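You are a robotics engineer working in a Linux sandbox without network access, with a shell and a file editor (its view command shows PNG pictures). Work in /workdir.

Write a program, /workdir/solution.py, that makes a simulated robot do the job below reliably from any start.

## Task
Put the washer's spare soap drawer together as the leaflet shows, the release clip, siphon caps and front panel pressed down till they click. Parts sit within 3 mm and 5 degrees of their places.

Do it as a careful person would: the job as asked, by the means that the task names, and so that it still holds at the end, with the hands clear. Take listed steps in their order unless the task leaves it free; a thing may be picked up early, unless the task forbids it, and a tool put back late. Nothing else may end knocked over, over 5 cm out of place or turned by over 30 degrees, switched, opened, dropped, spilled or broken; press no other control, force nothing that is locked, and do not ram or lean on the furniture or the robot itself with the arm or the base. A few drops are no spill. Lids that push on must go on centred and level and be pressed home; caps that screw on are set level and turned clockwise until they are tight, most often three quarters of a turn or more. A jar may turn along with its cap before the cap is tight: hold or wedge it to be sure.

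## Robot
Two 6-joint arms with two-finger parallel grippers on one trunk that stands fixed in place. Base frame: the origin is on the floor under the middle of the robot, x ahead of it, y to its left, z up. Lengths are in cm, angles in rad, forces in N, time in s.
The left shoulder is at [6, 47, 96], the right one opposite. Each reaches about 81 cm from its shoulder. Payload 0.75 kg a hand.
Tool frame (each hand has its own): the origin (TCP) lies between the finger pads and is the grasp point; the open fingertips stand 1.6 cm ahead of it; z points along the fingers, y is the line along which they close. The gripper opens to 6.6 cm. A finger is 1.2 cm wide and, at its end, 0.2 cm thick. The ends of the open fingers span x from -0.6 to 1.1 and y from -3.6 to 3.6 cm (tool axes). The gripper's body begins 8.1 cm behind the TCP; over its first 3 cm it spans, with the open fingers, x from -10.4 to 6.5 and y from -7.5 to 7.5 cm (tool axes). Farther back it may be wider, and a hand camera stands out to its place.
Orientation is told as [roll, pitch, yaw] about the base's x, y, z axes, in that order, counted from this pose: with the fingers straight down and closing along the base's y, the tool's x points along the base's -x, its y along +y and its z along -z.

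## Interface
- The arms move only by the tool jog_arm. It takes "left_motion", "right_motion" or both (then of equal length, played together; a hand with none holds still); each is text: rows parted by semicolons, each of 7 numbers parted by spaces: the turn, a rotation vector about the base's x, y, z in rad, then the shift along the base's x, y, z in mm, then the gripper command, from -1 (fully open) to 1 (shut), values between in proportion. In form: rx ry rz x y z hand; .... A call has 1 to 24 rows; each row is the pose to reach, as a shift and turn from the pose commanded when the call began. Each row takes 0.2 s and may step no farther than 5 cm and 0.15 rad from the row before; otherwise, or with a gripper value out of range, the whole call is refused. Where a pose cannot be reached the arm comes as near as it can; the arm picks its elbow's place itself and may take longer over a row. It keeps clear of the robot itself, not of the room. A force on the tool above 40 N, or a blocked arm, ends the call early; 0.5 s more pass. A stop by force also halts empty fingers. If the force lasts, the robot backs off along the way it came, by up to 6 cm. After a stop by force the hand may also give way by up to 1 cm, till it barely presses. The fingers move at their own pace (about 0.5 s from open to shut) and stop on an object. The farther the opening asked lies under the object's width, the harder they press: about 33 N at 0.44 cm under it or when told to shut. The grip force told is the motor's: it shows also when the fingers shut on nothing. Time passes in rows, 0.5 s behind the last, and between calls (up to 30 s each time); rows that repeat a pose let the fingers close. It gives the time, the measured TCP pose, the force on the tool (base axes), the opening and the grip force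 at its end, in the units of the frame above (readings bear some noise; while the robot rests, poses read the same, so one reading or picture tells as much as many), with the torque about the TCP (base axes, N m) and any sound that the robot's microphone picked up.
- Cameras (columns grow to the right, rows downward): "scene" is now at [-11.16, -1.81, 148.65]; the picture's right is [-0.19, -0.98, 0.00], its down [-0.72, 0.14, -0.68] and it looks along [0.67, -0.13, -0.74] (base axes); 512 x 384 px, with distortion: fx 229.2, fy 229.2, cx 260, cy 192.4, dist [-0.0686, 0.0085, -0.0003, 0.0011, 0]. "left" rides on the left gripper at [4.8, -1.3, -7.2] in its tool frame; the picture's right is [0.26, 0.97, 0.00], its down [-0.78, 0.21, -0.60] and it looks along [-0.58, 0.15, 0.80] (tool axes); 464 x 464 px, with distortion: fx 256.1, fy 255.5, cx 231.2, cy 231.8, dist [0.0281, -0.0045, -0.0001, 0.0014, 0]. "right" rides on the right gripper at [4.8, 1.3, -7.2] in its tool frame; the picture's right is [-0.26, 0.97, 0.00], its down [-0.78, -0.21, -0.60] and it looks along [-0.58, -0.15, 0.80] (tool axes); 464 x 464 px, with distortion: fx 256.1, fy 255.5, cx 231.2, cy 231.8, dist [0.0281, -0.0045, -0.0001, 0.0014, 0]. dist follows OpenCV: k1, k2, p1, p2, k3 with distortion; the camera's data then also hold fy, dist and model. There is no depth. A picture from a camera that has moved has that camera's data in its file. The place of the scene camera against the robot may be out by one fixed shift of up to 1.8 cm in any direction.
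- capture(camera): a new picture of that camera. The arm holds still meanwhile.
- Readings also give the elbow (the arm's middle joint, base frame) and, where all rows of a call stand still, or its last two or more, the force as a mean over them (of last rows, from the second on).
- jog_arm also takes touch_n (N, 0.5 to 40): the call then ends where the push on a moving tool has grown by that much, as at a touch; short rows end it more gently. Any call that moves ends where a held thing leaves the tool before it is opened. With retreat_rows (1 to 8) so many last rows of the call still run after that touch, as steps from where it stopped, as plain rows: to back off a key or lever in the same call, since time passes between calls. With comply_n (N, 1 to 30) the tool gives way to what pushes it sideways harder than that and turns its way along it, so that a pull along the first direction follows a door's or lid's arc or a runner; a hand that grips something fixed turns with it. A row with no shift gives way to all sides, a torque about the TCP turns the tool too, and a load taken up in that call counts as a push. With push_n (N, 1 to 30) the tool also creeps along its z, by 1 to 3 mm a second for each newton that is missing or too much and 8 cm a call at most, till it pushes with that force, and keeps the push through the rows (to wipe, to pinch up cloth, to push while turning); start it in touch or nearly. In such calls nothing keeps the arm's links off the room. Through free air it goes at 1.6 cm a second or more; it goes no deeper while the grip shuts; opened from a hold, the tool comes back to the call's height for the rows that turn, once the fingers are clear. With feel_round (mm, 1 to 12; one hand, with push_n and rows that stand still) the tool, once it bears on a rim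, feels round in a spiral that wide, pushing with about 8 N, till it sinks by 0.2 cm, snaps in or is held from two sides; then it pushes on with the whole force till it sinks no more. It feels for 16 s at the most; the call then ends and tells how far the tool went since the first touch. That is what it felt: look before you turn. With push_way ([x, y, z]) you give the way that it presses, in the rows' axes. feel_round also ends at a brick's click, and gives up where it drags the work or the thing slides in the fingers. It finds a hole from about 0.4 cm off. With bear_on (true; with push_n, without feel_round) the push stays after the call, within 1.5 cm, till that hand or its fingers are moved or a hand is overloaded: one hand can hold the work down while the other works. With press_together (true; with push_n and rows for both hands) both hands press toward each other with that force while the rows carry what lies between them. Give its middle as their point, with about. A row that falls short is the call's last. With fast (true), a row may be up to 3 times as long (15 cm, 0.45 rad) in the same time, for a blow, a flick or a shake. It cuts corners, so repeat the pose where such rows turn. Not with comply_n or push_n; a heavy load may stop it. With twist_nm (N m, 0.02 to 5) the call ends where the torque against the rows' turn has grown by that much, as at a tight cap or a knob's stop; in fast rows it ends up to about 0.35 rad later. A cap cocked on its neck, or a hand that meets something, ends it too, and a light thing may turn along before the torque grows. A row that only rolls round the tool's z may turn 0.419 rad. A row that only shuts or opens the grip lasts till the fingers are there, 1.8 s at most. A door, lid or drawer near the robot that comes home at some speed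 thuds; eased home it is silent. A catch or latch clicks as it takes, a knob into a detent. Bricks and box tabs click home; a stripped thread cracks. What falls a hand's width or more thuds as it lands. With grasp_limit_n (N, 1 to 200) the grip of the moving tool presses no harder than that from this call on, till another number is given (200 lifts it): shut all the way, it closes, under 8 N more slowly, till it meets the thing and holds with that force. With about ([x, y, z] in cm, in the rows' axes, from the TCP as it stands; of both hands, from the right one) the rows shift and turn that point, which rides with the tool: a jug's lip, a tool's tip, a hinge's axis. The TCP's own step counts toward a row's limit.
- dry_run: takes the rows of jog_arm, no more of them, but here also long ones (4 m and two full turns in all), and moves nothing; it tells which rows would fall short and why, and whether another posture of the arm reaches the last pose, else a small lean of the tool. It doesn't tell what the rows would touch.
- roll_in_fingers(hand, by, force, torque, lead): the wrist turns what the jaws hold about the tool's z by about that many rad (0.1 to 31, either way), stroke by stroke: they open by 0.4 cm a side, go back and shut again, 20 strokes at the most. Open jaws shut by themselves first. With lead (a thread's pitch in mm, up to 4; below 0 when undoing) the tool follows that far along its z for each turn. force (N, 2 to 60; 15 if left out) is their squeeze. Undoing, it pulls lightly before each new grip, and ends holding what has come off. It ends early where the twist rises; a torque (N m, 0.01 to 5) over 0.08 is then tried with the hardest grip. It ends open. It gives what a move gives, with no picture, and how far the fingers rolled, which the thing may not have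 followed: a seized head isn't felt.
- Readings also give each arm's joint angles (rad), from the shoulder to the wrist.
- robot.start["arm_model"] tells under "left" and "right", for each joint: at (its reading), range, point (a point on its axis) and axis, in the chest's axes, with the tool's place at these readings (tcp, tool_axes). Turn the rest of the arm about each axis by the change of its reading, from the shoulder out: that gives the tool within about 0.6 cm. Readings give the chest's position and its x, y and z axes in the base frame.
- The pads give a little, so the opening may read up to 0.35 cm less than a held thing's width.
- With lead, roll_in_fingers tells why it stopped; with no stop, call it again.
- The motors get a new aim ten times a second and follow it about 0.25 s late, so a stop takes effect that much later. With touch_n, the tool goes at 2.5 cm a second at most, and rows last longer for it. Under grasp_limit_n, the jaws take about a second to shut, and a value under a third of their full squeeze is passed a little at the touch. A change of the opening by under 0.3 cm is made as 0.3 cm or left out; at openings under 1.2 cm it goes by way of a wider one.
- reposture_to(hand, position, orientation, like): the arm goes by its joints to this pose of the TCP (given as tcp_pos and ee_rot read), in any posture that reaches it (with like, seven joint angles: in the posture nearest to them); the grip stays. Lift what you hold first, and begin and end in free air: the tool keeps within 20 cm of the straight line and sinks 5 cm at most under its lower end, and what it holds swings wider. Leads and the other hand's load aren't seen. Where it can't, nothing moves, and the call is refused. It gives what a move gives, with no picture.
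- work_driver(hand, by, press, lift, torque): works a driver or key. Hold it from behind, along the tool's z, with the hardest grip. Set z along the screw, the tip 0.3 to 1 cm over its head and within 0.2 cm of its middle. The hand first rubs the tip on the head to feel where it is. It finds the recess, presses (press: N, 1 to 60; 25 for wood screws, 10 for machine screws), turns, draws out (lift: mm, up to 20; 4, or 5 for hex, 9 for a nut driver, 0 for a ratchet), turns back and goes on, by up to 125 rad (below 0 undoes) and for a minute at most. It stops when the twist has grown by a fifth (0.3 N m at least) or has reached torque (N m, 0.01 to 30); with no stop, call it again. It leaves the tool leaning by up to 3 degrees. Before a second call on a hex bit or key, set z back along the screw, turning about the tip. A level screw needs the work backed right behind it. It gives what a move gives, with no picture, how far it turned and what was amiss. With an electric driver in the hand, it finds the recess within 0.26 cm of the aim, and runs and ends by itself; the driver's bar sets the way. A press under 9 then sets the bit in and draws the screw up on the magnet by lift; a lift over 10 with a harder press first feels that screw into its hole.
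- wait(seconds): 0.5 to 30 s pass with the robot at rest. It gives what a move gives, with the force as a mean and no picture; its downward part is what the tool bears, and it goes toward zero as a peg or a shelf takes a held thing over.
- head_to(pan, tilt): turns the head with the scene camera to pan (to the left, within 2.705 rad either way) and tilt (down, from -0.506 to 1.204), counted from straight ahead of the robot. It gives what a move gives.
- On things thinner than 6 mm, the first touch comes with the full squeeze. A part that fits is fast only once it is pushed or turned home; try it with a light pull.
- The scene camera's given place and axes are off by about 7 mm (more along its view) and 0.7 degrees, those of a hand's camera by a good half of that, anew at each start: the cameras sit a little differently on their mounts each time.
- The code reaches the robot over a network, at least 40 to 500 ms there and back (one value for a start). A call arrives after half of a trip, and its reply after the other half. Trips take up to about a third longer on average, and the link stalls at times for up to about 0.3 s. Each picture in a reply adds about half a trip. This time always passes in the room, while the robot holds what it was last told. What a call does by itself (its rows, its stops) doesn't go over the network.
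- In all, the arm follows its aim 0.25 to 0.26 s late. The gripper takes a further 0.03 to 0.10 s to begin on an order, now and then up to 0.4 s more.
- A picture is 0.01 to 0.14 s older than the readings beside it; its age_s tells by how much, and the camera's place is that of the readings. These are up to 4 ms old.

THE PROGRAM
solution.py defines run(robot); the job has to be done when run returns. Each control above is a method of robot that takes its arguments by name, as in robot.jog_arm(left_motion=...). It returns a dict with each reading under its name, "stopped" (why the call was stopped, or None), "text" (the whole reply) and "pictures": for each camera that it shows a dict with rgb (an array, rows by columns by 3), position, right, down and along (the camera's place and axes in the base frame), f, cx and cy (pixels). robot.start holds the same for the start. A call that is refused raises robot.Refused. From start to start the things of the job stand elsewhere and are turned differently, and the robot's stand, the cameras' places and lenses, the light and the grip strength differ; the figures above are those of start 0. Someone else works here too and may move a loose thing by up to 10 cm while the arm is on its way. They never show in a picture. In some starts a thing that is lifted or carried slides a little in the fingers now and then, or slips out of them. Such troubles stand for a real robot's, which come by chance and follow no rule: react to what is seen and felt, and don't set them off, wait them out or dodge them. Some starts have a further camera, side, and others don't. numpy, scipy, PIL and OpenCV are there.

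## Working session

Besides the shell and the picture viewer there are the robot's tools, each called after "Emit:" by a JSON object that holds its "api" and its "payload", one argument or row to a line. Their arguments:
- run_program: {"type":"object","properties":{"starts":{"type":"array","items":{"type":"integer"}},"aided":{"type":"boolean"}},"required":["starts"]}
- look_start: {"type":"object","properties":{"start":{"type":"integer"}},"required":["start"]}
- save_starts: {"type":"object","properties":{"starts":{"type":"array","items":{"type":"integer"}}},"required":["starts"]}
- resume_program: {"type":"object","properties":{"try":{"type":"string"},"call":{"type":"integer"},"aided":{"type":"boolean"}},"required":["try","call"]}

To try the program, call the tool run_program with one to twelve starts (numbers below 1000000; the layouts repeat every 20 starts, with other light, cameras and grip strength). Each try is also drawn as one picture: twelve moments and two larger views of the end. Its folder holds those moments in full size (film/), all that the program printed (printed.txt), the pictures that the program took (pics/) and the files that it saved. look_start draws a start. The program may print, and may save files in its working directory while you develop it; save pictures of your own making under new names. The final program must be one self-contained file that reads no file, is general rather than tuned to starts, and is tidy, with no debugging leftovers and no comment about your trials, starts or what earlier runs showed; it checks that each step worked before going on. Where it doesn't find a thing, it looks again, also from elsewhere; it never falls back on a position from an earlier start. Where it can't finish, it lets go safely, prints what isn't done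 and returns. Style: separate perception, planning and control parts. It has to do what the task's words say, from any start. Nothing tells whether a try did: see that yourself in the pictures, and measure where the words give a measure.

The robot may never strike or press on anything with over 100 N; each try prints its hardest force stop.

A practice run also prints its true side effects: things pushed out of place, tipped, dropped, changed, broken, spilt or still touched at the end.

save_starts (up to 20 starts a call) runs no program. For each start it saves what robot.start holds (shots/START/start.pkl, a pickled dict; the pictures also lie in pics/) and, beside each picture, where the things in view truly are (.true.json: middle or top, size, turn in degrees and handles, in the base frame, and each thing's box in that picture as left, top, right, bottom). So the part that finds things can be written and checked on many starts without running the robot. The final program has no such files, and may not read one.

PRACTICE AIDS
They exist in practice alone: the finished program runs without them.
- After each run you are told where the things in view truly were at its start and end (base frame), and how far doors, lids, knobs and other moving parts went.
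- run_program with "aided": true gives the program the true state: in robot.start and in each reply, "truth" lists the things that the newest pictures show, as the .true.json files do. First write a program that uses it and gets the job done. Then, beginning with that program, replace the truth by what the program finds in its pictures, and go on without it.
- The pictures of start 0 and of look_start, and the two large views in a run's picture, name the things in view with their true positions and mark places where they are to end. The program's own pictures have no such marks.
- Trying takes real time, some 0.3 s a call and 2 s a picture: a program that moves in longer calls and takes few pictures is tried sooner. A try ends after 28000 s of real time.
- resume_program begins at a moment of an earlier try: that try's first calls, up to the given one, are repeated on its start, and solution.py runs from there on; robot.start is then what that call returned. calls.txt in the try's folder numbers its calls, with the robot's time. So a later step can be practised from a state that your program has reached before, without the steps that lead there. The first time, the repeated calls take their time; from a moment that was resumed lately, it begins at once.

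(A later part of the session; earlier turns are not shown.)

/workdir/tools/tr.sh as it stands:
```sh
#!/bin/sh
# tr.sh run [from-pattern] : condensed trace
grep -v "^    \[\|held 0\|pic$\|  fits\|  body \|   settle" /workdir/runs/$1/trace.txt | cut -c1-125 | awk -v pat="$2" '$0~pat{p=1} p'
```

```bash
cd /workdir && cat src/k_job.py
```

```text
# ======================================================================================
# The job
# ======================================================================================

OUTWARD = {"left": 1, "right": -1}
FIRM, GENTLE = (14, 24, 34, 44, 56), (6,)           # forces for parts that click, and for the others
SHUT = 0.08                                         # the opening that fingers with nothing between them stay under
PAST_THE_LOAD = np.array([0, -0.5, 1])              # where a camera sees past what its hand holds
# The survey's targets, ahead of the body and out to the hand's own side, and the camera's distance from each.
ROUND_THE_BODY = ((-4, 3, 30), (-14, 14, 26), (2, 16, 26), (-14, 2, 26), (0, 0, 22),
                  (-4, 8, 24), (-6, 0, 26), (-4, 6, 28), (-6, 4, 24), (-3, 3, 26))


class Setback(Exception):
    """A step did not go as planned; the things are looked at anew."""


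class Job:
    def __init__(self, robot):
        self.link, self.world = Link(robot), World()
        self.arms = {side: Arm(self.link, side, ArmModel(side, GIVEN_MOUNT[side])) for side in SIDES}
        self.eyes = Eyes(self.link, self.arms, self.world)
        self.busy = set(SIDES)              # the arms that are not parked
        self.arm = self.arms["left"]        # the arm that moved last
        self.load = self.grip = None        # the part in its hand, and the grasp that it has on it
        self.taken = None                   # the hold with which that part was taken

    @property
    def held(self):
        """The load's pose in the tool's frame."""
        return inverse(self.grip.pose)

    # ---- getting about

    def outline(self, arm):
        """Points on a hand and on what it holds, in the tool's frame."""
        points = hand_points(round(max(arm.opening, arm.asked_opening), 1))
        return np.concatenate([points, carry(self.held, self.load.kind.skin)]) if self.load else points

    def travel(self, arm, goal, parking=False):
        """Takes a hand, with what it holds, over everything to the goal's joint angles."""
        if not parking:
            for side in self.busy - {arm.side}:
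                self.park(self.arms[side])
            self.busy.add(arm.side)
        self.arm = arm
        path = arched_path(self.world, arm.model, arm.angles, goal, self.outline(arm), [self.load])
        if path is None:
            raise Setback("there is no free way")
        arm.follow(path, 2.5 if self.load else 3.5)
        if arm.adrift:
            arm.anchor(goal)

    def park(self, arm):
        self.travel(arm, joint_angles(arm.side, frame((26, 38 * OUTWARD[arm.side], 103), FINGERS_DOWN)), parking=True)
        self.busy.discard(arm.side)

    def lift(self, least=HOVER):
        """Takes the hand straight up till it is clear."""
        height = self.world.lift_needed(carry(self.arm.pose, self.outline(self.arm)), [self.load], least)
        if height:
            self.arm.rise(height)

    def look(self):
        view = self.eyes.look(self.arm)
        if self.load:
            self.load.pose = view.tool @ self.held
        return view

    def look_at(self, target, distance, unlike=(), arms=None, **options):
        """A view of the target from the first arm that can give one, in a list; else an empty list."""
        nearest = sorted(self.arms.values(),
                         key=lambda arm: np.linalg.norm(target - SHOULDER[arm.side]) - 10 * (arm is self.arm))
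        for arm in [self.arm] if self.load else arms or nearest:
            points = self.outline(arm) if self.load else hand_points(WIDEST)
            goal = choose_viewpoint(self.world.without([self.load]), arm.model, points, np.array(target, float),
                                    distance, arm.angles, [view.pose for view in unlike],
                                    PAST_THE_LOAD if self.load else Z, **options)
            if goal is not None:
                arm.asked_opening = 0 if self.load else WIDEST
                with contextlib.suppress(Setback, Stopped):
                    self.travel(arm, goal)
                    return [self.look()]
        return []

    # ---- finding things

    def survey(self):
        """Each hand looks at the body and round it from several sides."""
        world, views = self.world, []
        for side, arm in self.arms.items():
            own, out = [], OUTWARD[side]
            for x, y in ((46, 5 + 4 * out), (42, 20 * out), (50, -5 * out), (32, 0), (52, 28 * out)):
                if world.body.pose is None:
                    for view in self.look_at((x, y, world.table), 32, own, [arm]):
                        self.eyes.note_body(view)
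                        own.append(view)
            if world.body.pose is None:
                raise Setback("the drawer's body is not to be seen")
            for number, (x, y, distance) in enumerate(ROUND_THE_BODY):
                if number < 6 or sum(sighting[0] == side for sighting in self.eyes.sightings) < 6:
                    for view in self.look_at(world.body.middle + (x, y * out, 0), distance, own, [arm]):
                        self.eyes.note_body(view)
                        own.append(view)
            views += own
        self.eyes.calibrate(views)
        self.eyes.find_parts(views, CERTAIN, remap=True)
        self.search_parts(12, views, remap=True)

    def search_body(self):
        world, views = self.world, []
        for x, y, distance in ((-3, 0, 27), (0, 0, 32), (-4, 9, 28), (-4, -9, 28), (-12, 0, 28), (3, 0, 24)):
            if world.body_in_doubt:
                for view in self.look_at(world.body.middle + (x, y, 0), distance, views):
                    self.eyes.find_body(view)
                    views.append(view)
                    TRACE("body search", world.body_in_doubt, world.body.pose[:3, 3])
        if world.body_in_doubt:
            raise Setback("the drawer's body is not to be seen")

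    def search_parts(self, looks, views=(), remap=False):
        """Looks, each time where least has been seen, till all parts are found: first round the
        place where one was, then all over the table. A doubtful find counts only after many looks."""
        world, views = self.world, list(views)
        for number in range(looks):
            missing = [part for part in world.parts if part.pose is None]
            if not missing:
                return
            spot = least_seen(world, views, missing[0].last_seen if number < 6 else None)
            TRACE("search", [part.name for part in missing], spot)
            views += self.look_at(spot, 22, views[-2:], elevations=(1.15, 1.4)) or self.look_at(spot, 26, views[-2:])
            if len(views) > 2:
                self.eyes.find_parts(views, np.interp(number, (2, 11), (CERTAIN, SURE)), remap)

    # ---- taking and placing

    def hover(self, thing, hold):
        """Goes above a hold, and makes sure that the thing stands as it was planned with."""
        arm, world = self.arms[hold.side], self.world
        arm.asked_opening = hold.opening
        self.travel(arm, arm.reach(shifted(hold.tool, HOVER * Z)))
        view = self.look()
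        there = thing is world.body or self.eyes.confirm(thing, view)
        self.eyes.review(view, thing)
        if thing is world.body:
            self.eyes.track_body(view)
        if not there:
            thing.lose()
            raise Setback(f"the {thing.name} is no longer there")
        shift, angle = thing.kind.gap(thing.pose, hold.pose)
        if shift > 0.6 or angle > 0.15 or world.body_in_doubt:
            raise Setback(f"things stand otherwise at the {thing.name}")

    def close_on(self, thing, hold):
        """From above a hold, goes down and shuts the fingers on a thing. Returns whether they hold something."""
        arm = self.arm
        thing.pose = thing.pose @ hold.twin
        tool = thing.pose @ hold.grasp.pose
        arm.settle(shifted(tool, HOVER * Z), Gauge(PINCH, (0.15, 0.15, 0.4)))
        miss = arm.lower(tool, PINCH)
        if miss[2] < 0.5:
            arm.set_opening(0)
        TRACE("  grasp", miss, "opening", arm.opening, hold.grasp.width)
        return miss[2] < 0.5 and arm.opening > SHUT

    def pick(self, part, hold):
        self.hover(part, hold)
        if self.close_on(part, hold) and abs(self.arm.opening - hold.grasp.width + 0.1) < 0.35:
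            view = self.look()
            fit = self.eyes.refit(part, view, part.pose)[1]
            TRACE("  taken", round(fit.share, 2), carry(fit.pose - part.pose, part.kind.shape.middle))
            if fit.share > 0.25 or fit.shown < 30:      # a hidden part is seen once it is lifted
                self.load, self.grip, self.taken = part, Grasp(inverse(fit.pose) @ view.tool, hold.grasp.width), hold
                part.views = []
                return self.lift()
        part.failed_holds.append(hold)
        self.let_go(hold.opening)
        part.lose()
        raise Setback(f"the {part.name} is not in the fingers")

    def let_go(self, opening, rise=HOVER):
        self.load = None
        self.arm.set_opening(opening)
        self.lift(rise)

    def look_at_load(self):
        """A view in which the load's pose in the fingers has been found anew."""
        view, part = self.look(), self.load
        held = self.eyes.track_held(part, view, self.held)
        if held is None or self.arm.opening < self.grip.width - 0.5:
            raise Setback(f"the {part.name} is not seen in the fingers")
        self.grip, part.pose = Grasp(inverse(held), self.grip.width), view.tool @ held
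        return view

    def set_down(self, hold):
        arm, part = self.arm, self.load

        def tool(height):
            return shifted(hold.pose @ hold.twin, height * Z) @ self.grip.pose

        self.travel(arm, arm.reach(tool(HOVER)))
        self.eyes.review(self.look_at_load(), part)
        middle = carry(self.held, part.kind.shape.middle)
        arm.settle(tool(1.2), Gauge(middle, (0.25, 0.25, 0.4)))
        arm.lower(tool(-0.1), middle)
        TRACE("  down", carry(arm.pose - tool(-0.1), middle))
        arm.relax()
        part.pose = part.kind.rested(arm.pose @ self.held, self.world.table)
        part.set_downs += 1
        self.let_go(hold.opening)

    def insert(self, seat, hold):
        """Lines the load up over its seat by eye, lowers it and presses it home."""
        arm, part, world = self.arm, self.load, self.world

        def tool(offset):
            return world.home(seat) @ frame(offset) @ hold.twin @ self.grip.pose

        def gauge():
            return Gauge(carry(self.held, part.kind.ends), seat.play, world.body.pose[:3, :3])

        def look():
            if not self.eyes.track_body(self.look_at_load()):
                raise Setback("the drawer's body is no longer there")
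            TRACE("  miss", (inverse(world.home(seat)) @ part.pose)[:3, 3], np.degrees(turn_of(inverse(world.home(seat)) @ part.pose @ inverse(hold.twin))))

        def height():
            return (part.pose - world.home(seat))[2, 3]

        self.travel(arm, arm.reach(tool((seat.guided + 2.5) * Z)))
        look()
        clicks = self.link.clicks
        for aside in np.outer((1, 1, 1.8, 0.3), seat.aside):
            for _ in range(4):
                mouth = aside + (seat.guided + 0.45) * Z
                arm.settle(tool(mouth), gauge())
                look()
                if gauge().misfit(arm.pose, tool(mouth)) < 1.4 or height() < seat.guided - 0.1:
                    break
            hold = Hold(arm.side, self.grip, world.home(seat), hold.twin)
            if np.isinf(room_at_seat(world.clearance_without(part), world.table, hold, seat, margin=0.03)):
                raise Setback(f"the {part.name} sits askew in the fingers")
            arm.lower(tool(aside + (hold.drop + 0.15) * Z), self.held[:3, 3])
            arm.relax()
            with contextlib.suppress(Setback):      # a poor view is no reason to pull the part out again
                look()
            if height() < max(seat.entered, hold.drop + 0.5) or self.link.clicks > clicks:
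                break
            TRACE("  blocked")
            arm.rise(seat.guided + 1 - height())
        else:
            raise Setback(f"the {part.name} does not go in")
        part.clicked = self.link.clicks > clicks
        if not hold.drop and not part.clicked:
            part.clicked = arm.press(self.held[:3, 3], FIRM if part.kind.clicks else GENTLE)
        part.seat, part.pose = seat, world.home(seat)
        TRACE("  clicked", part.clicked, "drop", hold.drop)
        self.let_go(self.grip.loose, max(HOVER, seat.guided + 1 - hold.drop))

    def move(self, part, holds, seat=None):
        """Carries out the first two holds of a chain."""
        TRACE(part.name, [(hold.side[0], round(57.3 * tilt(hold.tool)), hold.grasp.width) for hold in holds], "t", self.link.reply["time_s"])
        self.pick(part, holds[0])
        if seat and len(holds) == 2:
            self.insert(seat, holds[1])
        else:
            self.set_down(holds[1])

    # ---- making room

    def put_aside(self, part, keep_out):
        holds, _ = Transfer(self.world, self.eyes.models, part, keep_out=keep_out).plan()
        if not holds:
            raise Setback(f"there is no room for the {part.name}")
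        self.move(part, holds)

    def slide(self, slide):
        """Clears the way, or if it is clear draws a thing over the table."""
        world, thing = self.world, slide.thing
        TRACE("slide", thing.name, (slide.poses[-1] - slide.poses[0])[:2, 3], np.degrees(gap(slide.poses[-1], slide.poses[0])[1]).round())
        if slide.blockers:
            return self.put_aside(slide.blockers[0], slide.distance)
        self.hover(thing, slide.hold)
        arm = self.arm
        try:
            if self.close_on(thing, slide.hold):
                grasp = inverse(thing.pose) @ arm.pose
                arm.follow([arm.reach(pose @ grasp) for pose in slide.poses], 0.8)
                arm.relax()
                world.move(thing, thing.kind.rested(arm.pose @ inverse(grasp), world.table))
        finally:
            world.doubt(thing)
            self.let_go(slide.hold.opening)

    def make_room(self, part):
        """For a part that the hands do not get at: moves what hinders them, or the part itself."""
        world, models = self.world, self.eyes.models
        hand, slide = room_wanted(world, models, part), None
        if hand is not None:
            for other in world.loose:
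                if other is not part and other.kind.shape.clearance(carry(inverse(other.pose), hand), 2) < 1:
                    return self.put_aside(other, lambda points: np.linalg.norm(points - part.middle[:2], axis=-1) - 9)
            if world.clearance(hand, [part]) < 1:
                slide = plan_slide(world, models, hand)
        slide = slide or plan_drag(world, models, part)
        if not slide:
            part.lose()
            raise Setback(f"no hand gets at the {part.name}")
        self.slide(slide)

    # ---- checking

    def seen_at_home(self, part, views):
        """Whether the views show a part at home; None if they do not show it in its seat at all."""
        found = self.eyes.seating(part, views) if views else None
        if found is None:
            return None
        shift, angle = part.kind.gap(found, frame())
        TRACE("  seating", part.name, found[:3, 3], round(np.degrees(angle), 1))
        part.at_home = shift < 0.25 and angle < 0.06
        part.pose = self.world.home(part.seat) @ (frame() if part.at_home else found)
        return part.at_home

    def check_seating(self, part):
        """Whether a part sits at home, seen from where the hand is and then from elsewhere."""
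        world, views = self.world, []
        for attempt in range(3):
            target = carry(world.home(part.seat), part.kind.shape.middle + 2 * Z)
            if attempt:
                new = self.look_at(target, 17, views, elevations=(0.7, 0.95), without=[part, world.body])
            else:
                new = [self.look()]
            views += [view for view in new if self.eyes.track_body(view)]
            at_home = self.seen_at_home(part, views)
            if at_home:
                return True
        if world.body_in_doubt:
            raise Setback("the drawer's body is no longer there")
        if at_home is None and not part.clicked:
            part.lose()
            raise Setback(f"the {part.name} is not in its seat")
        return False

    def press_home(self, part):
        """Presses a part down with the shut fingers."""
        world = self.world
        choice = choose_press(world, self.eyes.models, part)
        if choice is None:
            return
        arm, before = self.arms[choice[0]], world.body.pose
        arm.asked_opening = 0
        self.travel(arm, arm.reach(shifted(choice[1], HOVER * Z)))
        if not self.eyes.track_body(self.look()):
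            raise Setback("the drawer's body is no longer there")
        tool = world.body.pose @ inverse(before) @ choice[1]
        arm.settle(shifted(tool, 1.2 * Z), Gauge(TIP, (0.08, 0.08, 0.3)))
        arm.lower(shifted(tool, -(part.pose - world.home(part.seat))[2, 3] * Z), TIP)
        part.clicked |= arm.press(TIP, FIRM if part.kind.clicks else GENTLE)
        TRACE("  fingertip", carry(arm.pose - tool, TIP), "clicked", part.clicked)
        self.lift()

    def secure(self, part):
        """Sees to it that a part in its seat is home. One that stays high is to be put in anew."""
        for presses_left in (2, 1, 0):
            seated = self.check_seating(part)
            if (seated and (part.clicked or not part.kind.clicks)) or ((seated or part.clicked) and not presses_left):
                return
            if presses_left:
                self.press_home(part)
        part.seat, part.at_home = None, False
        raise Setback(f"the {part.name} stays above its seat")

    def inspect(self):
        """Looks the whole drawer over. Returns the seats whose parts are not seen at home."""
        world, views = self.world, []
        for target in ((0, -7, 5), (3, -3, 5), (-2, 4, 3)):
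            new = self.look_at(carry(world.body.pose, target), 22, views, elevations=(0.95, 1.2), without=world.drawer)
            views += [view for view in new if self.eyes.track_body(view)]
        return [seat for seat in SEATS if not self.seen_at_home(world.occupant(seat), views)]

    # ---- the leaflet's steps

    def recover(self, seat=None):
        """Gets the hand clear and empty after a setback. A part that has left the fingers
        above its seat is looked for there first."""
        arm, part = self.arm, self.load
        if part and arm.opening < max(self.grip.width - 0.5, SHUT):
            part.pose, self.load = arm.pose @ self.held, None
            if seat and seat.kind is part.kind and np.linalg.norm((part.pose - self.world.home(seat))[:2, 3]) < 1.5:
                part.seat, part.pose = seat, self.world.home(seat)
            else:
                part.lose()
        self.lift(0)
        with contextlib.suppress(Setback):
            self.search_body()
        if self.load:
            part.pose = arm.pose @ self.held
            part.failed_holds.append(self.taken)
            holds, _ = Transfer(self.world, self.eyes.models, part, grip=(arm.side, self.grip)).plan()
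            self.set_down(holds[1] if holds else self.taken)

    def advance(self, seat):
        """Does the next thing towards filling a seat."""
        world = self.world
        self.search_body()
        self.search_parts(4 if any(part.kind is seat.kind for part in world.loose) else 12)
        slide = plan_slide(world, self.eyes.models)
        if slide:
            return self.slide(slide)
        plans = [(part, *Transfer(world, self.eyes.models, part, seat).plan())
                 for part in world.loose if part.kind is seat.kind]
        if not plans:
            raise Setback(f"no {seat.name} is to be seen")
        part, holds, _ = min(plans, key=lambda plan: plan[2])
        if holds:
            self.move(part, holds, seat)
        else:
            self.make_room(part)

    def fill(self, seat):
        """Works at one of the leaflet's steps till its part is home."""
        setbacks, shaken = 0, False
        for _ in range(30):
            try:
                if shaken:
                    self.recover(seat)
                    shaken = False
                if self.world.occupant(seat):
                    return self.secure(self.world.occupant(seat))
                self.advance(seat)
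            except (Setback, Stopped) as trouble:
                print(f"{seat.name}: {trouble}")
                setbacks, shaken = setbacks + 1, True
                if setbacks > 10:
                    break
        raise Setback(f"the {seat.name} could not be put in")

    def withdraw(self):
        """Puts down what is still held, and takes both hands away."""
        with contextlib.suppress(Setback, Stopped):
            if self.load:
                self.recover()
        for arm in sorted(self.arms.values(), key=lambda arm: arm is not self.arm):
            with contextlib.suppress(Setback, Stopped):
                self.park(arm)


def run(robot):
    job, to_do = Job(robot), list(SEATS)
    try:
        job.survey()
        for last_round in (False, True):
            while to_do:
                job.fill(to_do[0])
                to_do.pop(0)
            if not last_round:
                to_do = job.inspect()
    except (Setback, Stopped) as trouble:
        print(f"Stopping: {trouble}. Not done: {', '.join(seat.name for seat in to_do)}.")
    job.withdraw()
```

```bash
cd /workdir && ls runs/026_start173; cat runs/026_start173/printed.txt | head -40; sh tools/tr.sh 026_start173 "." | head -220
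```

```text
calls.txt
film
film.png
pics
printed.txt
rec.pkl
solution.py
trace.txt
softener's siphon cap: the drawer's body is no longer there
calls 495 pics 98 cpu 79
  found orange 0.61 0.82 [44.64 21.51 76.58]
  found red 0.54 0.8 [ 56.59 -11.93  74.95]
  found blue 0.48 0.75 [25.09 10.09 75.69]
  found green 0.54 0.82 [ 36.23 -12.36  75.77]
  found pale 0.59 0.84 [32.28  4.42 77.34]
  found pale 0.51 0.67 [ 43.78 -12.24  76.19]
  found pale 0.49 0.72 [ 50.69 -12.11  76.24]
detergent gate [('l', 20, 1.4), ('l', 20, 1.4)] t 122.0
  confirm 0.72 0.92 381 [-0.01  0.05  0.03]
  grasp [-0.01  0.06  0.08] opening 1.29 1.4
  taken 0.64 [-0.01  0.06  0.04]
  miss [0.06 0.16 5.51] [0.79 0.09 0.11]
  miss [-0.06 -0.04  3.51] [-0.22  0.12  0.25]
  miss [0.03 0.01 0.05] [-0.48  0.06  0.48]
  press 6 [ 0.05 -0.03 -0.05] [10.2 -5.9 12.6] 1.009
  clicked False drop 0.0
  seating detergent gate [0.03 0.05 0.1 ] 0.5
release clip [('r', 10, 2.4), ('r', 10, 2.4), ('l', 0, 2.4), ('l', 0, 2.4), ('l', 40, 2.4), ('l', 40, 2.4)] t 211.7
  confirm 0.63 0.9 349 [-0.04 -0.03 -0.03]
  grasp [-0.07 -0.06  0.02] opening 2.31 2.4
  taken 0.64 [0.07 0.08 0.05]
  down [0.02 0.01 0.19]
release clip [('l', 0, 2.4), ('l', 0, 2.4), ('l', 40, 2.4), ('l', 40, 2.4)] t 260.5
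  confirm 0.76 1.0 411 [0.02 0.01 0.03]
  grasp [ 0.05  0.16 -0.02] opening 2.31 2.4
  taken 0.63 [-0.01  0.13 -0.  ]
  down [0.07 0.01 0.15]
release clip [('l', 40, 2.4), ('l', 40, 2.4)] t 315.8
  confirm 0.83 1.11 413 [0.01 0.03 0.02]
  grasp [-0.14  0.1  -0.  ] opening 2.31 2.4
  taken 0.71 [0.   0.13 0.05]
  miss [ 0.11 -0.1   3.04] [-0.51 -0.38  0.03]
  miss [0.04 0.05 1.19] [-1.36 -0.33  0.03]
  miss [ 0.03 -0.04  0.15] [-1.42 -1.02  0.14]
  press 14 [ 0.   -0.02 -0.1 ] [-6.3  7.8 19.2] 1.104
# 159 jog_arm snap None False
  press 24 [ 0.03 -0.03 -0.26] [ 11.7 -13.   26.2] 1.128
  clicked True drop 0.0
  seating release clip [ 0.01  0.05 -0.04] 0.7
softener insert [('l', 21, 0.3), ('l', 20, 0.3)] t 373.4
  confirm 0.69 0.96 500 [-0.09 -0.13 -0.1 ]
  grasp [-0.    0.12 -0.06] opening 0.18 0.3
  taken 0.74 [-0.14  0.09 -0.1 ]
  miss [-0.11  0.07  6.  ] [0.43 0.67 0.46]
  miss [-0.03  0.03  4.36] [-0.07  0.12  0.23]
  miss [ 0.08 -0.03  0.32] [-1.22  1.22 -0.23]
  clicked False drop 0.25
  seating softener insert [-0.06  0.06  0.03] 0.4
bleach insert [('r', 10, 0.3), ('r', 10, 0.3)] t 430.9
  confirm 0.76 1.04 471 [ 0.02 -0.05  0.02]
  grasp [ 0.08 -0.09  0.  ] opening 0.18 0.3
  taken 0.71 [ 0.07 -0.02  0.02]
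  SLID 0.69 9 18 [ 0.   -0.01 -0.46] [-0.19 -0.28 -0.07]
  miss [ 0.11 -0.    5.56] [-0.05 -0.79 -0.11]
  miss [-0.   -0.03  4.33] [ 0.16 -0.27  0.14]
  SLID 0.71 11 16 [0.05 0.06 0.41] [-0.01  0.09  0.1 ]
  miss [ 0.  -0.   0.4] [-0.02  0.17  0.08]
  press 6 [ 0.05  0.02 -0.03] [ 5.5  5.9 11.7] 1.0
  clicked False drop 0.0
  seating bleach insert [-0.04  0.03  0.66] 1.2
  seating bleach insert [-0.   -0.01 -0.02] 0.7
siphon cap [('r', 20, 1.8), ('r', 20, 1.8)] t 515.3
  confirm 0.51 0.74 207 [ 0.06  0.01 -0.04]
  grasp [ 0.06 -0.03 -0.01] opening 1.65 1.8
  taken 0.6 [ 0.14  0.01 -0.01]
  miss [0.01 0.   5.07] [ 0.65  0.11 -0.02]
  miss [0.02 0.04 3.01] [-0.7  -0.15  0.04]
  miss [-0.08 -0.05  0.09] [-0.72  0.28  0.63]
  press 14 [-0.05 -0.06 -0.17] [-2.1 -2.5 16.7] 1.041
  press 24 [-0.04 -0.05 -0.2 ] [ 4.1  5.  27.8] 1.064
# 271 jog_arm snap None False
  press 34 [-0.02 -0.07 -0.33] [ 8.8 10.  37.3] 1.087
  clicked True drop 0.0
# 274 jog_arm None None True
# 276 jog_arm None None True
!! softener's siphon cap: the drawer's body is no longer there
body search False [51.    4.93 73.87]
  press 14 [-0.66  0.64 -2.38] [ 0.2 -0.4  2.4] 0.973
  press 24 [-1.22  1.17 -3.99] [-2.3  2.3  2.7] 0.994
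  press 34 [-1.9   1.61 -5.24] [-5.4  5.2  1.9] 1.016
  press 44 [-2.19  1.87 -6.  ] [ 10.2 -10.8  12.7] 1.037
  press 56 [-2.19  1.89 -6.03] [ 12.9 -12.2  22.8] 1.063
  fingertip [-2.34  1.89 -5.99] clicked True
  press 14 [-0.67  0.69 -2.15] [ 0.5 -0.5  2.1] 0.921
  press 24 [-1.32  1.33 -3.77] [ 1.1 -0.9  2.3] 0.942
  press 34 [-1.76  1.44 -4.72] [-2.2  1.   7. ] 0.964
  press 44 [-2.39  1.9  -6.13] [-5.6  4.3  9.9] 0.985
  press 56 [-2.37  1.91 -6.16] [ 6.5 -7.3 23.4] 1.01
  fingertip [-2.42  1.9  -6.09] clicked True
siphon cap [('r', 20, 1.8), ('r', 20, 1.8)] t 685.6
  confirm 0.56 0.82 207 [-0.06 -0.06 -0.03]
  grasp [ 0.01 -0.08 -0.01] opening 1.66 1.8
  taken 0.61 [-0.14 -0.05 -0.02]
  miss [0.01 0.29 5.19] [ 0.68 -0.8  -0.16]
  miss [0.01 0.   2.9 ] [-0.31  0.12  0.11]
  miss [-0.02 -0.01  0.11] [-0.89  0.27  0.12]
  press 14 [ 0.03 -0.09 -0.17] [ 4.5  4.8 18.7] 0.927
# 364 jog_arm snap None False
  press 24 [ 0.02 -0.1  -0.28] [ 5.5  7.2 23.6] 0.95
  clicked True drop 0.0
  seating siphon cap [ 0.06 -0.    0.05] 1.7
front panel [('l', 0, 1.4), ('l', 0, 1.4)] t 749.2
  confirm 0.69 0.94 397 [-0.05  0.09 -0.01]
  grasp [-0.01  0.09 -0.1 ] opening 1.31 1.4
  taken 0.67 [ 0.06 -0.07 -0.01]
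  miss [-0.36  0.05  7.23] [-0.33  1.16 -0.3 ]
  miss [-0.05 -0.15  5.19] [ 0.85  0.57 -0.47]
  miss [ 0.05 -0.01  5.32] [-0.53 -0.14  0.75]
  miss [ 0.04 -0.15  5.14] [ 0.24 -0.01  0.08]
  miss [-0.15 -0.01  0.37] [1.08 0.06 0.32]
# 408 jog_arm snap None False
  press 14 [-0.03  0.07 -0.23] [ 3.1 -2.5 16.6] 0.712
  clicked True drop 0.0
  seating front panel [-0.08  0.01 -0.03] 0.5
  seating detergent gate [ 0.06 -0.08  0.04] 0.9
  seating release clip [-0.02  0.02 -0.04] 1.4
  seating softener insert [ 0.23 -0.03  0.29] 0.8
  seating bleach insert [-0.04 -0.03 -0.  ] 1.1
  seating siphon cap [ 0.03 -0.05 -0.13] 0.3
  seating front panel [-0.04 -0.01 -0.02] 0.4
  seating softener insert [-0.59  0.19  3.18] 5.6
  seating softener insert [-0.08 -0.01  0.34] 1.8
  seating softener insert [-0.12  0.1   0.8 ] 0.4
  press 6 [ 0.1   0.29 -0.5 ] [-2.9  4.1  5.9] 0.809
  fingertip [ 0.49  0.21 -1.32] clicked False
  seating softener insert [ 0.05  0.09 -0.21] 1.4
  press 14 [-0.73  0.53 -2.2 ] [-0.5  1.7  1.4] 0.885
  press 24 [-1.35  1.02 -3.78] [ 0.5 -0.9  2.6] 0.905
  press 34 [-2.14  1.43 -5.19] [-2.4  2.1  3.1] 0.926
  press 44 [-2.56  1.77 -5.96] [ 1.5 -1.6 10.9] 0.947
  press 56 [-2.55  1.78 -5.99] [ 3.7 -4.3 21. ] 0.972
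  fingertip [-2.58  1.75 -6.01] clicked True
  press 14 [-0.63  0.57 -2.27] [-3.   2.7  1.6] 0.966
  press 24 [-1.06  1.   -3.66] [-3.3  3.4  2.4] 0.987
  press 34 [-1.61  1.53 -5.07] [-3.9  1.2  2.4] 1.007
  press 44 [-2.25  1.73 -6.01] [ 4.5 -3.9  9.2] 1.028
  press 56 [-2.25  1.75 -6.04] [-0.8 -0.3 17.4] 1.053
  fingertip [-2.28  1.7  -5.99] clicked True
!! calls 495 pics 98 cpu 79
```

```bash
cd /workdir && cat src/h_eyes.py; cat tools/tr.sh; cat tools/tt.py; cat tools/seeb.py
```

```text
# ======================================================================================
# Perception: what stands where, kept up to date from the hands' cameras
# ======================================================================================

class Thing:
    """A part of the kit: its pose (None while it is not found), where it was last seen,
    the views that show it at that pose, its seat once it is in it, whether it has been heard
    to click and seen at home there, the holds that have failed on it, and how often it was set down."""

    def __init__(self, name, kind):
        self.name, self.kind = name, kind
        self.pose = self.last_seen = self.seat = None
        self.views, self.clicked, self.at_home = [], False, False
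        self.failed_holds, self.set_downs = [], 0

    @property
    def middle(self):
        return carry(self.pose, self.kind.shape.middle)

    def lose(self):
        if self.pose is not None:
            self.last_seen = self.middle
        self.pose, self.seat, self.views, self.clicked, self.at_home = None, None, [], False, False


class Eyes:
    def __init__(self, link, arms, world):
        self.link, self.arms, self.world = link, arms, world
        self.told = {side: [] for side in SIDES}        # the tool's poses by the readings and by the pictures
        self.palettes, self.sightings, self.body_moves = {}, [], 0

    def look(self, arm):
        view = View(self.link.call("capture", camera=arm.side)["pictures"][arm.side])
        view.side, view.opening, view.angles = arm.side, arm.opening, self.angles_at(arm.side, view.pose)
        self.update(view)
        return view

    def angles_at(self, side, camera):
        """The joint readings that go with a picture's camera pose. The arm may have crept since
        they were last told; else the two differ by a shift fixed in the room and one fixed in the tool."""
        told = self.told[side]
        told.append((read_pose(side, self.link.reply), camera @ inverse(GIVEN_MOUNT[side])))
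        slopes = np.concatenate([np.c_[np.eye(3), read[:3, :3]] for read, _ in told])
        misses = np.concatenate([(pictured - read)[:3, 3] for read, pictured in told])
        shifts = np.linalg.solve(slopes.T @ slopes + np.diag([0.01] * 3 + [0.05] * 3), slopes.T @ misses)
        return joint_angles(side, shifted(told[-1][1], -slopes[-3:] @ shifts))

    def update(self, view):
        """Brings a view in line with what is known of its camera."""
        model = self.arms[view.side].model
        view.pose, view.tool = model.camera(view.angles), model.tool(view.angles)
        view.blocked = finger_mask(view, model.mount, view.opening)
        if view.side in self.palettes:
            view.labels = classify(view, self.palettes[view.side])

    def level(self, pose):
        return turn(Z * heading(pose[:3, 0]), (*pose[:2, 3], self.world.table))

    def sight_body(self, view):
        world, known = self.world, self.world.body.pose
        guesses = body_guesses(view, world.table) + ([] if known is None else [known])
        return fit_body(view, guesses, world.riders, world.solids(world.assembled))

    def note_body(self, view):
        """Seeks the empty body anywhere in a view, and notes the sighting for the calibration."""
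        body, fit = self.world.body, self.sight_body(view)
        if fit.share > 0.6 and fit.count > 250:
            self.body_moves += body.pose is not None and gap(body.pose, fit.pose)[0] > 4
            self.sightings.append((view.side, view.angles, inverse(view.pose) @ fit.pose, self.body_moves))
            body.pose = self.level(fit.pose)

    def find_body(self, view):
        """Seeks the body, with what sits in it, anywhere in a view."""
        before, fit = self.world.body.pose, self.sight_body(view)
        if fit.count > 150:
            self.world.move(self.world.body, self.level(fit.pose))
            if not self.track_body(view, 250):
                self.world.move(self.world.body, before)

    def calibrate(self, views):
        """Learns the cameras' mounts, the arms' errors, the table's height and the colours."""
        for arm in self.arms.values():
            mount = find_mount([view for view in views if view.side == arm.side][:5], GIVEN_MOUNT[arm.side])
            arm.model = ArmModel(arm.side, mount)
        models, self.world.table, places = calibrate(self.models, self.sightings, self.world.table)
        self.world.body.pose, self.world.body_in_doubt = places[self.body_moves], False
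        for side, arm in self.arms.items():
            arm.model = models[side]
            own = [view for view in views if view.side == side]
            for view in own:
                self.update(view)
            self.palettes[side] = measure_palette(own, self.world.body.pose)
            for view in own:
                self.update(view)

    @property
    def models(self):
        return {side: arm.model for side, arm in self.arms.items()}

    def find_parts(self, views, least, remap):
        """Seeks the missing parts: the coloured ones first, as the pale ones are harder to tell."""
        world, volume = self.world, None
        missing = [part for part in world.parts if part.pose is None]
        for part in sorted(missing, key=lambda part: (part.kind.colour == "pale", part.kind is CAP)):
            known = [thing for thing in world.things if thing.pose is not None]
            if volume is None or part.kind.colour == "pale":
                volume = colour_volume(views, world.table, known)
                if remap:
                    world.ground = Ground(volume, world.table, known)
            fit = find_part(part.kind, views, volume, world.ground, world.solids(), least)
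            if fit:
                part.pose, part.views = fit.pose, best_views(views, part.kind, fit.pose, world.solids(), 4)
                world.ground.explain(part.kind.shape, part.pose)

    def refit(self, part, view, pose):
        """The merit and the fit of a part that should stand on the table about at a pose."""
        others = self.world.solids([part])
        fits = [fit_on_table([view], part.kind, pose, others, reaches) for reaches in ((4, 2, 2), (14, 8, 4, 2))]
        return max(((merit([view], part.kind, fit, others), fit) for fit in fits), key=lambda entry: entry[0])

    def confirm(self, part, view):
        """Whether a close view shows a loose part about where it was; refines its pose."""
        sureness, fit = self.refit(part, view, part.pose)
        TRACE("  confirm", round(fit.share, 2), round(sureness, 2), fit.shown, carry(fit.pose - part.pose, part.kind.shape.middle))
        if sureness < SURE or part.kind.gap(fit.pose, part.pose)[0] > 1.2:
            return False
        earlier = part.views[-3:] if part.kind.gap(fit.pose, part.pose)[0] < 0.3 else []
        if earlier:
            fit = fit_look_alikes(earlier + [view], part.kind, fit.pose, self.world.solids([part]), 0.05)
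        part.pose, part.views = fit.pose, earlier + [view]
        return True

    def track_body(self, view, least=80):
        """Refines the body's pose from a view, or casts doubt on it; a view with fewer than
        `least` of its edge points in sight changes nothing. Returns whether the pose is trusted."""
        world, leeway = self.world, np.array([0.004, 0.004, 0.04, 0.5, 0.5, 0.08])
        fits = [fit_shape([view], BODY.shape, self.level(world.body.pose), leeway, None, world.solids(world.assembled),
                          reaches, world.riders) for reaches in ((4, 2, 2), (14, 8, 4, 2, 2))]
        fit = max(fits, key=lambda fit: fit.count)
        TRACE("  body", round(fit.weakest_share(), 2), fit.shown, (fit.pose - world.body.pose)[:3, 3])
        if fit.shown >= least:
            world.body_in_doubt = fit.weakest_share() < (0.3 if gap(fit.pose, world.body.pose)[0] < 0.25 else 0.4)
            if not world.body_in_doubt:
                world.move(world.body, fit.pose)
                own = fit_shape([view], BODY.shape, fit.pose, [0.002, 0.002, 0.001, 0.02, 0.02, 0.02], None,
                                world.solids([world.body]), (2, 2))
                world.move(world.body, own.pose)
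        view.body = world.body.pose
        return not world.body_in_doubt

    def review(self, view, spare=None):
        """Gives up the poses of things that a view ought to show well, and does not."""
        world = self.world
        for thing in [world.body] + world.loose:
            shown = len(seen_edges(view, thing.kind.shape, thing.pose, world.solids([thing]))[0])
            far = np.linalg.norm(thing.middle - view.pose[:3, 3]) > 26
            if thing is spare or far or shown < 0.25 * len(thing.kind.shape.points):
                continue
            if thing is world.body:
                self.track_body(view)
            elif self.refit(thing, view, thing.pose)[0] < 0.6 * SURE:
                TRACE("review lost", thing.name)
                thing.lose()

    def track_held(self, part, view, held):
        """The pose in the tool's frame of a part that was last held at `held`, or None.
        It may have slid down between the pads."""
        others, pinch = self.world.solids([part]), view.tool @ frame(PINCH)
        down = unit(view.tool[2, :3] * (-1, 0, -1))

        def fit_from(way):
            return fit_shape([view], part.kind.shape, view.tool @ shifted(held, way * down),
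                             [0.02, 0.02, 0.02, 0.05, 0.04, 0.05], pinch, others, (3, 2, 2))

        stayed = fit_from(0)
        slid = max(map(fit_from, np.arange(-0.45, 1.6, 0.15)), key=lambda fit: fit.support(down))
        fit = slid if slid.support(down) > 1.15 * stayed.support(down) + 1 else stayed
        TRACE("  held" if fit is stayed else "  SLID", round(fit.share, 2), round(stayed.support(down)), round(slid.support(down)), carry(fit.pose - view.tool @ held, carry(inverse(held), PINCH)), turn_of(inverse(view.tool @ held) @ fit.pose) * 57.3)
        return inverse(view.tool) @ fit.pose if fit.share > 0.25 else None

    def seating(self, part, views):
        """A part's pose in the frame of its seat, or None if it is not seen there."""
        home, body = self.world.home(part.seat), self.world.body.pose
        for view in views:
            view.pose, view.body = body @ inverse(view.body) @ view.pose, body
        leeway = [0.03, 0.03, 0.03, 0.12, 0.12, 0.2]
        fits = [fit_shape(views, part.kind.shape, shifted(home, lift * Z), leeway, others=self.world.solids([part]),
                          reaches=(4, 3, 2)) for lift in np.arange(0, part.seat.guided + 0.3, 0.3)]
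        fit = max(fits, key=lambda fit: fit.support() * (1.1 if fit is fits[0] else 1))
        TRACE("  fits", np.array([((fit.pose - home)[2, 3], fit.share, fit.support()) for fit in (fits[0], fit)]).ravel())
        return inverse(home) @ fit.pose if fit.share > 0.28 else None
#!/bin/sh
# tr.sh run [from-pattern] : condensed trace
grep -v "^    \[\|held 0\|pic$\|  fits\|  body \|   settle" /workdir/runs/$1/trace.txt | cut -c1-125 | awk -v pat="$2" '$0~pat{p=1} p'
"""tt.py run from to name... : truth at captures"""
import sys,pickle
L=pickle.load(open(f'/workdir/runs/{sys.argv[1]}/rec.pkl','rb'))
for j in range(int(sys.argv[2]),int(sys.argv[3])):
    n,k,o=L[j]
    if n=='capture':print(j,' | '.join(f"{t['name'][-6:]} {t['centre']} y{t['yaw']:.0f} t{t['tilt']}" for t in o['truth'] if any(s in t['name'] for s in sys.argv[4:])))
"""seeb.py run call call ... : overlay of all things at these captures (after the following track)"""
import sys;sys.path.insert(0,'/workdir/tools')
from rp import *
ims=[];want=list(map(int,sys.argv[2:]))
def patch(ns):
    E=ns['Eyes'];l0=E.look;F=ns['Link'];c0=F.call;st={}
    def flush():
        if 'v' in st:
            w=ns['job'].world;ims.append(overlay(ns,st.pop('v'),w.solids(),z=1.5 if len(want)>2 else 2,title=str(st['i'])))
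    def look(s,arm):
        v=l0(s,arm)
        if ns['fake'].i in want:st.update(v=v,i=ns['fake'].i)
        return v
    def call(s,*a,**k):flush();return c0(s,*a,**k)
    E.look=look;F.call=call
ns=replay(sys.argv[1],patch,upto=max(want)+2)
sheet(ims,min(3,len(ims)) if len(ims)!=4 else 2,os.environ.get('OUT','/workdir/v/a.png'))
```

```bash
cd /workdir && python3 tools/tt.py 026_start173 195 340 body ener cap | cut -c1-330; awk '/siphon cap \[/{p=1} p' runs/026_start173/trace.txt | grep -v "^    \[\|   settle" | cut -c1-150 | head -90
```

```text
195 r body [50.2, 3.3, 76.4] y-93 t0 | insert [45.4, 2.3, 76.9] y-93 t0 | on cap [44.0, -12.6, 76.4] y-14 t0 | on cap [50.9, -12.5, 76.4] y-11 t0
198 r body [50.2, 3.3, 76.4] y-93 t0 | insert [45.4, 2.3, 76.9] y-93 t0 | on cap [44.0, -12.6, 76.4] y-14 t0 | on cap [50.9, -12.5, 76.4] y-11 t0
210 r body [50.2, 3.3, 76.4] y-93 t0 | insert [45.4, 2.3, 76.9] y-93 t0 | on cap [44.0, -12.6, 76.4] y-14 t0 | on cap [50.9, -12.5, 76.4] y-11 t0
213 r body [50.2, 3.3, 76.4] y-93 t0 | insert [45.4, 2.3, 76.9] y-93 t0 | on cap [44.0, -12.6, 76.4] y-14 t0 | on cap [50.9, -12.5, 76.4] y-11 t0
223 r body [50.2, 3.3, 76.4] y-93 t0 | insert [45.4, 2.3, 76.9] y-93 t0 | on cap [44.0, -12.6, 76.4] y-14 t0 | on cap [50.9, -12.5, 76.4] y-11 t0
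234 r body [50.3, 3.3, 76.4] y-93 t0 | insert [45.5, 2.3, 76.9] y-93 t0 | on cap [44.0, -12.6, 76.4] y-14 t0 | on cap [50.9, -12.5, 76.4] y-11 t0
239 r body [50.3, 3.3, 76.4] y-93 t0 | insert [45.5, 2.3, 76.9] y-93 t0 | on cap [44.0, -12.6, 76.4] y-14 t0 | on cap [50.9, -12.5, 76.4] y-11 t0
241 r body [50.3, 3.3, 76.4] y-93 t0 | insert [45.5, 2.3, 76.9] y-93 t0 | on cap [44.0, -12.6, 76.4] y-14 t0 | on cap [50.9, -12.5, 76.4] y-11 t0
243 r body [50.3, 3.3, 76.4] y-93 t0 | insert [45.5, 2.3, 76.9] y-93 t0 | on cap [44.0, -12.6, 76.4] y-14 t0 | on cap [50.9, -12.5, 76.4] y-11 t0
253 r body [50.3, 3.3, 76.4] y-93 t0 | insert [45.5, 2.3, 76.9] y-93 t0 | on cap [44.0, -12.6, 76.4] y-14 t0 | on cap [50.9, -12.5, 76.4] y-11 t0
256 r body [50.3, 3.3, 76.4] y-93 t0 | insert [45.5, 2.3, 76.9] y-93 t0 | on cap [44.0, -12.6, 76.4] y-14 t0 | on cap [47.6, 2.1, 83.3] y-12 t0
259 r body [50.3, 3.3, 76.4] y-93 t0 | insert [45.5, 2.3, 76.9] y-93 t0 | on cap [44.0, -12.6, 76.4] y-14 t0 | on cap [47.7, 2.1, 81.2] y-12 t1
268 r body [50.1, 3.2, 76.4] y-93 t0 | insert [45.2, 2.2, 76.9] y-93 t0 | on cap [44.0, -12.6, 76.4] y-14 t0 | on cap [47.6, 2.1, 78.2] y-12 t1
275 r body [51.3, 4.7, 76.4] y-93 t0 | insert [46.7, 10.2, 77.1] y-93 t62 | on cap [44.0, -12.6, 76.4] y-14 t0 | on cap [49.2, 11.0, 77.6] y-8 t62
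278 r body [51.3, 4.7, 76.4] y-93 t0 | insert [46.7, 10.2, 77.1] y-93 t62 | on cap [44.0, -12.6, 76.4] y-14 t0 | on cap [49.2, 11.0, 77.6] y-8 t62
280 r body [51.3, 4.7, 76.4] y-93 t0 | insert [46.7, 10.2, 77.1] y-93 t62 | on cap [44.0, -12.6, 76.4] y-14 t0 | on cap [49.2, 11.0, 77.6] y-8 t62
282 r body [51.3, 4.7, 76.4] y-93 t0 | insert [46.7, 10.2, 77.1] y-93 t62 | on cap [44.0, -12.6, 76.4] y-14 t0 | on cap [49.2, 11.0, 77.6] y-8 t62
283 r body [51.3, 4.7, 76.4] y-93 t0 | insert [46.7, 10.2, 77.1] y-93 t62 | on cap [44.0, -12.6, 76.4] y-14 t0 | on cap [49.2, 11.0, 77.6] y-8 t62
285 r body [51.3, 4.7, 76.4] y-93 t0 | insert [46.7, 10.2, 77.1] y-93 t62 | on cap [44.0, -12.6, 76.4] y-14 t0 | on cap [49.2, 11.0, 77.6] y-8 t62
288 r body [51.3, 4.7, 76.4] y-93 t0 | insert [46.7, 10.2, 77.1] y-93 t62 | on cap [44.0, -12.6, 76.4] y-14 t0 | on cap [49.2, 11.0, 77.6] y-8 t62
294 r body [51.3, 4.7, 76.4] y-93 t0 | insert [46.7, 10.2, 77.1] y-93 t62 | on cap [44.0, -12.6, 76.4] y-14 t0 | on cap [49.2, 11.0, 77.6] y-8 t62
307 r body [51.1, 5.7, 76.4] y-95 t0 | insert [46.7, 11.3, 77.0] y-95 t62 | on cap [44.0, -12.6, 76.4] y-14 t0 | on cap [49.1, 12.1, 77.6] y-9 t62
309 r body [51.1, 5.7, 76.4] y-95 t0 | insert [46.7, 11.3, 77.0] y-95 t62 | on cap [44.0, -12.6, 76.4] y-14 t0 | on cap [49.1, 12.1, 77.6] y-9 t62
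312 r body [51.1, 5.7, 76.4] y-95 t0 | insert [46.7, 11.3, 77.0] y-95 t62 | on cap [44.0, -12.6, 76.4] y-14 t0 | on cap [49.1, 12.1, 77.6] y-9 t62
315 r body [51.1, 5.7, 76.4] y-95 t0 | insert [46.7, 11.3, 77.0] y-95 t62 | on cap [44.0, -12.6, 76.4] y-14 t0 | on cap [49.1, 12.1, 77.6] y-9 t62
327 r body [50.8, 6.9, 76.4] y-97 t0 | insert [46.6, 12.5, 77.0] y-97 t63 | on cap [44.0, -12.6, 76.4] y-14 t0 | on cap [49.1, 13.2, 77.5] y-11 t63
329 r body [50.8, 6.9, 76.4] y-97 t0 | insert [46.6, 12.5, 77.0] y-97 t63 | on cap [44.0, -12.6, 76.4] y-14 t0 | on cap [49.1, 13.2, 77.5] y-11 t63
332 r body [50.8, 6.9, 76.4] y-97 t0 | insert [46.6, 12.5, 77.0] y-97 t63 | on cap [44.0, -12.6, 76.4] y-14 t0 | on cap [49.1, 13.2, 77.5] y-11 t63
336 r body [50.8, 6.9, 76.4] y-97 t0 | insert [46.6, 12.5, 77.0] y-97 t63 | on cap [44.0, -12.6, 76.4] y-14 t0 | on cap [49.1, 13.2, 77.5] y-11 t63
siphon cap [('r', 20, 1.8), ('r', 20, 1.8)] t 515.3
# 243 pic
  confirm 0.51 0.74 207 [ 0.06  0.01 -0.04]
  grasp [ 0.06 -0.03 -0.01] opening 1.65 1.8
# 253 pic
  taken 0.6 [ 0.14  0.01 -0.01]
# 256 pic
  held 0.58 9 10 [ 0.01  0.01 -0.05] [ 0.13 -0.42  0.  ]
  body 0.55 763 [ 0.02  0.04 -0.  ]
  miss [0.01 0.   5.07] [ 0.65  0.11 -0.02]
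# 259 pic
  held 0.59 9 9 [ 0.01  0.   -0.  ] [-0.26  0.31  0.  ]
  body 0.58 688 [-0.02 -0.03  0.04]
  miss [0.02 0.04 3.01] [-0.7  -0.15  0.04]
# 268 pic
  held 0.49 5 5 [-0.02 -0.03 -0.  ] [ 0.55  0.53 -0.01]
  body 0.55 496 [-0.04 -0.06 -0.05]
  miss [-0.08 -0.05  0.09] [-0.72  0.28  0.63]
  press 14 [-0.05 -0.06 -0.17] [-2.1 -2.5 16.7] 1.041
  press 24 [-0.04 -0.05 -0.2 ] [ 4.1  5.  27.8] 1.064
# 271 jog_arm snap None False
  press 34 [-0.02 -0.07 -0.33] [ 8.8 10.  37.3] 1.087
  clicked True drop 0.0
# 274 jog_arm None None True
# 275 pic
  body 0.13 433 [-0.12  0.44 -0.11]
# 276 jog_arm None None True
# 278 pic
  body 0.24 1060 [0.74 1.11 0.15]
# 280 pic
  body 0.24 1078 [0.8  1.13 0.15]
!! softener's siphon cap: the drawer's body is no longer there
# 282 pic
  body 0.48 1278 [0.01 0.01 0.06]
body search False [51.    4.93 73.87]
# 283 pic
  body 0.48 1279 [-0.01  0.03 -0.01]
  fits [0.1  0.21 0.77 0.56 0.2  1.15]
# 285 pic
  body 0.48 1087 [ 0.06  0.07 -0.04]
  fits [ 0.24  0.18 -0.34  0.24  0.18 -0.34]
# 288 pic
  body 0.58 1292 [ 0.01 -0.03  0.  ]
  fits [-0.05  0.11 -8.29  0.12  0.11 -8.96]
# 294 pic
  body 0.43 509 [ 0.01  0.08 -0.01]
  press 14 [-0.66  0.64 -2.38] [ 0.2 -0.4  2.4] 0.973
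  press 24 [-1.22  1.17 -3.99] [-2.3  2.3  2.7] 0.994
  press 34 [-1.9   1.61 -5.24] [-5.4  5.2  1.9] 1.016
  press 44 [-2.19  1.87 -6.  ] [ 10.2 -10.8  12.7] 1.037
  press 56 [-2.19  1.89 -6.03] [ 12.9 -12.2  22.8] 1.063
  fingertip [-2.34  1.89 -5.99] clicked True
# 307 pic
  body 0.14 418 [ 0.08 -0.19 -0.17]
# 309 pic
  body 0.59 1097 [-0.17  0.99  0.01]
  fits [-0.05  0.11 -3.12 -0.05  0.11 -3.12]
# 312 pic
  body 0.61 1281 [ 0.03 -0.    0.04]
  fits [-0.35  0.14 -3.91  1.16  0.17 -0.89]
# 315 pic
  body 0.4 513 [-0.03  0.02 -0.03]
  press 14 [-0.67  0.69 -2.15] [ 0.5 -0.5  2.1] 0.921
  press 24 [-1.32  1.33 -3.77] [ 1.1 -0.9  2.3] 0.942
  press 34 [-1.76  1.44 -4.72] [-2.2  1.   7. ] 0.964
  press 44 [-2.39  1.9  -6.13] [-5.6  4.3  9.9] 0.985
  press 56 [-2.37  1.91 -6.16] [ 6.5 -7.3 23.4] 1.01
  fingertip [-2.42  1.9  -6.09] clicked True
# 327 pic
  body 0.14 409 [-0.09 -0.21 -0.09]
# 329 pic
  body 0.59 1097 [-0.26  1.18  0.01]
  fits [ 0.01  0.1  -3.85  0.17  0.1  -3.57]
# 332 pic
  body 0.65 1290 [ 0.04 -0.01  0.  ]
  fits [-0.14  0.13 -5.83  2.11  0.15 -4.9 ]
siphon cap [('r', 20, 1.8), ('r', 20, 1.8)] t 685.6
# 336 pic
  confirm 0.56 0.82 207 [-0.06 -0.06 -0.03]
  grasp [ 0.01 -0.08 -0.01] opening 1.66 1.8
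# 347 pic
  taken 0.61 [-0.14 -0.05 -0.02]
# 350 pic
  held 0.54 7 7 [-0.    0.03 -0.  ] [-0.54 -0.68  0.03]
  body 0.54 916 [-0.03 -0.01 -0.02]
  miss [0.01 0.29 5.19] [ 0.68 -0.8  -0.16]
# 354 pic
  held 0.61 8 8 [-0.01 -0.01  0.01] [0.04 0.2  0.01]
  body 0.53 787 [-0.    0.03  0.03]
  miss [0.01 0.   2.9 ] [-0.31  0.12  0.11]
```

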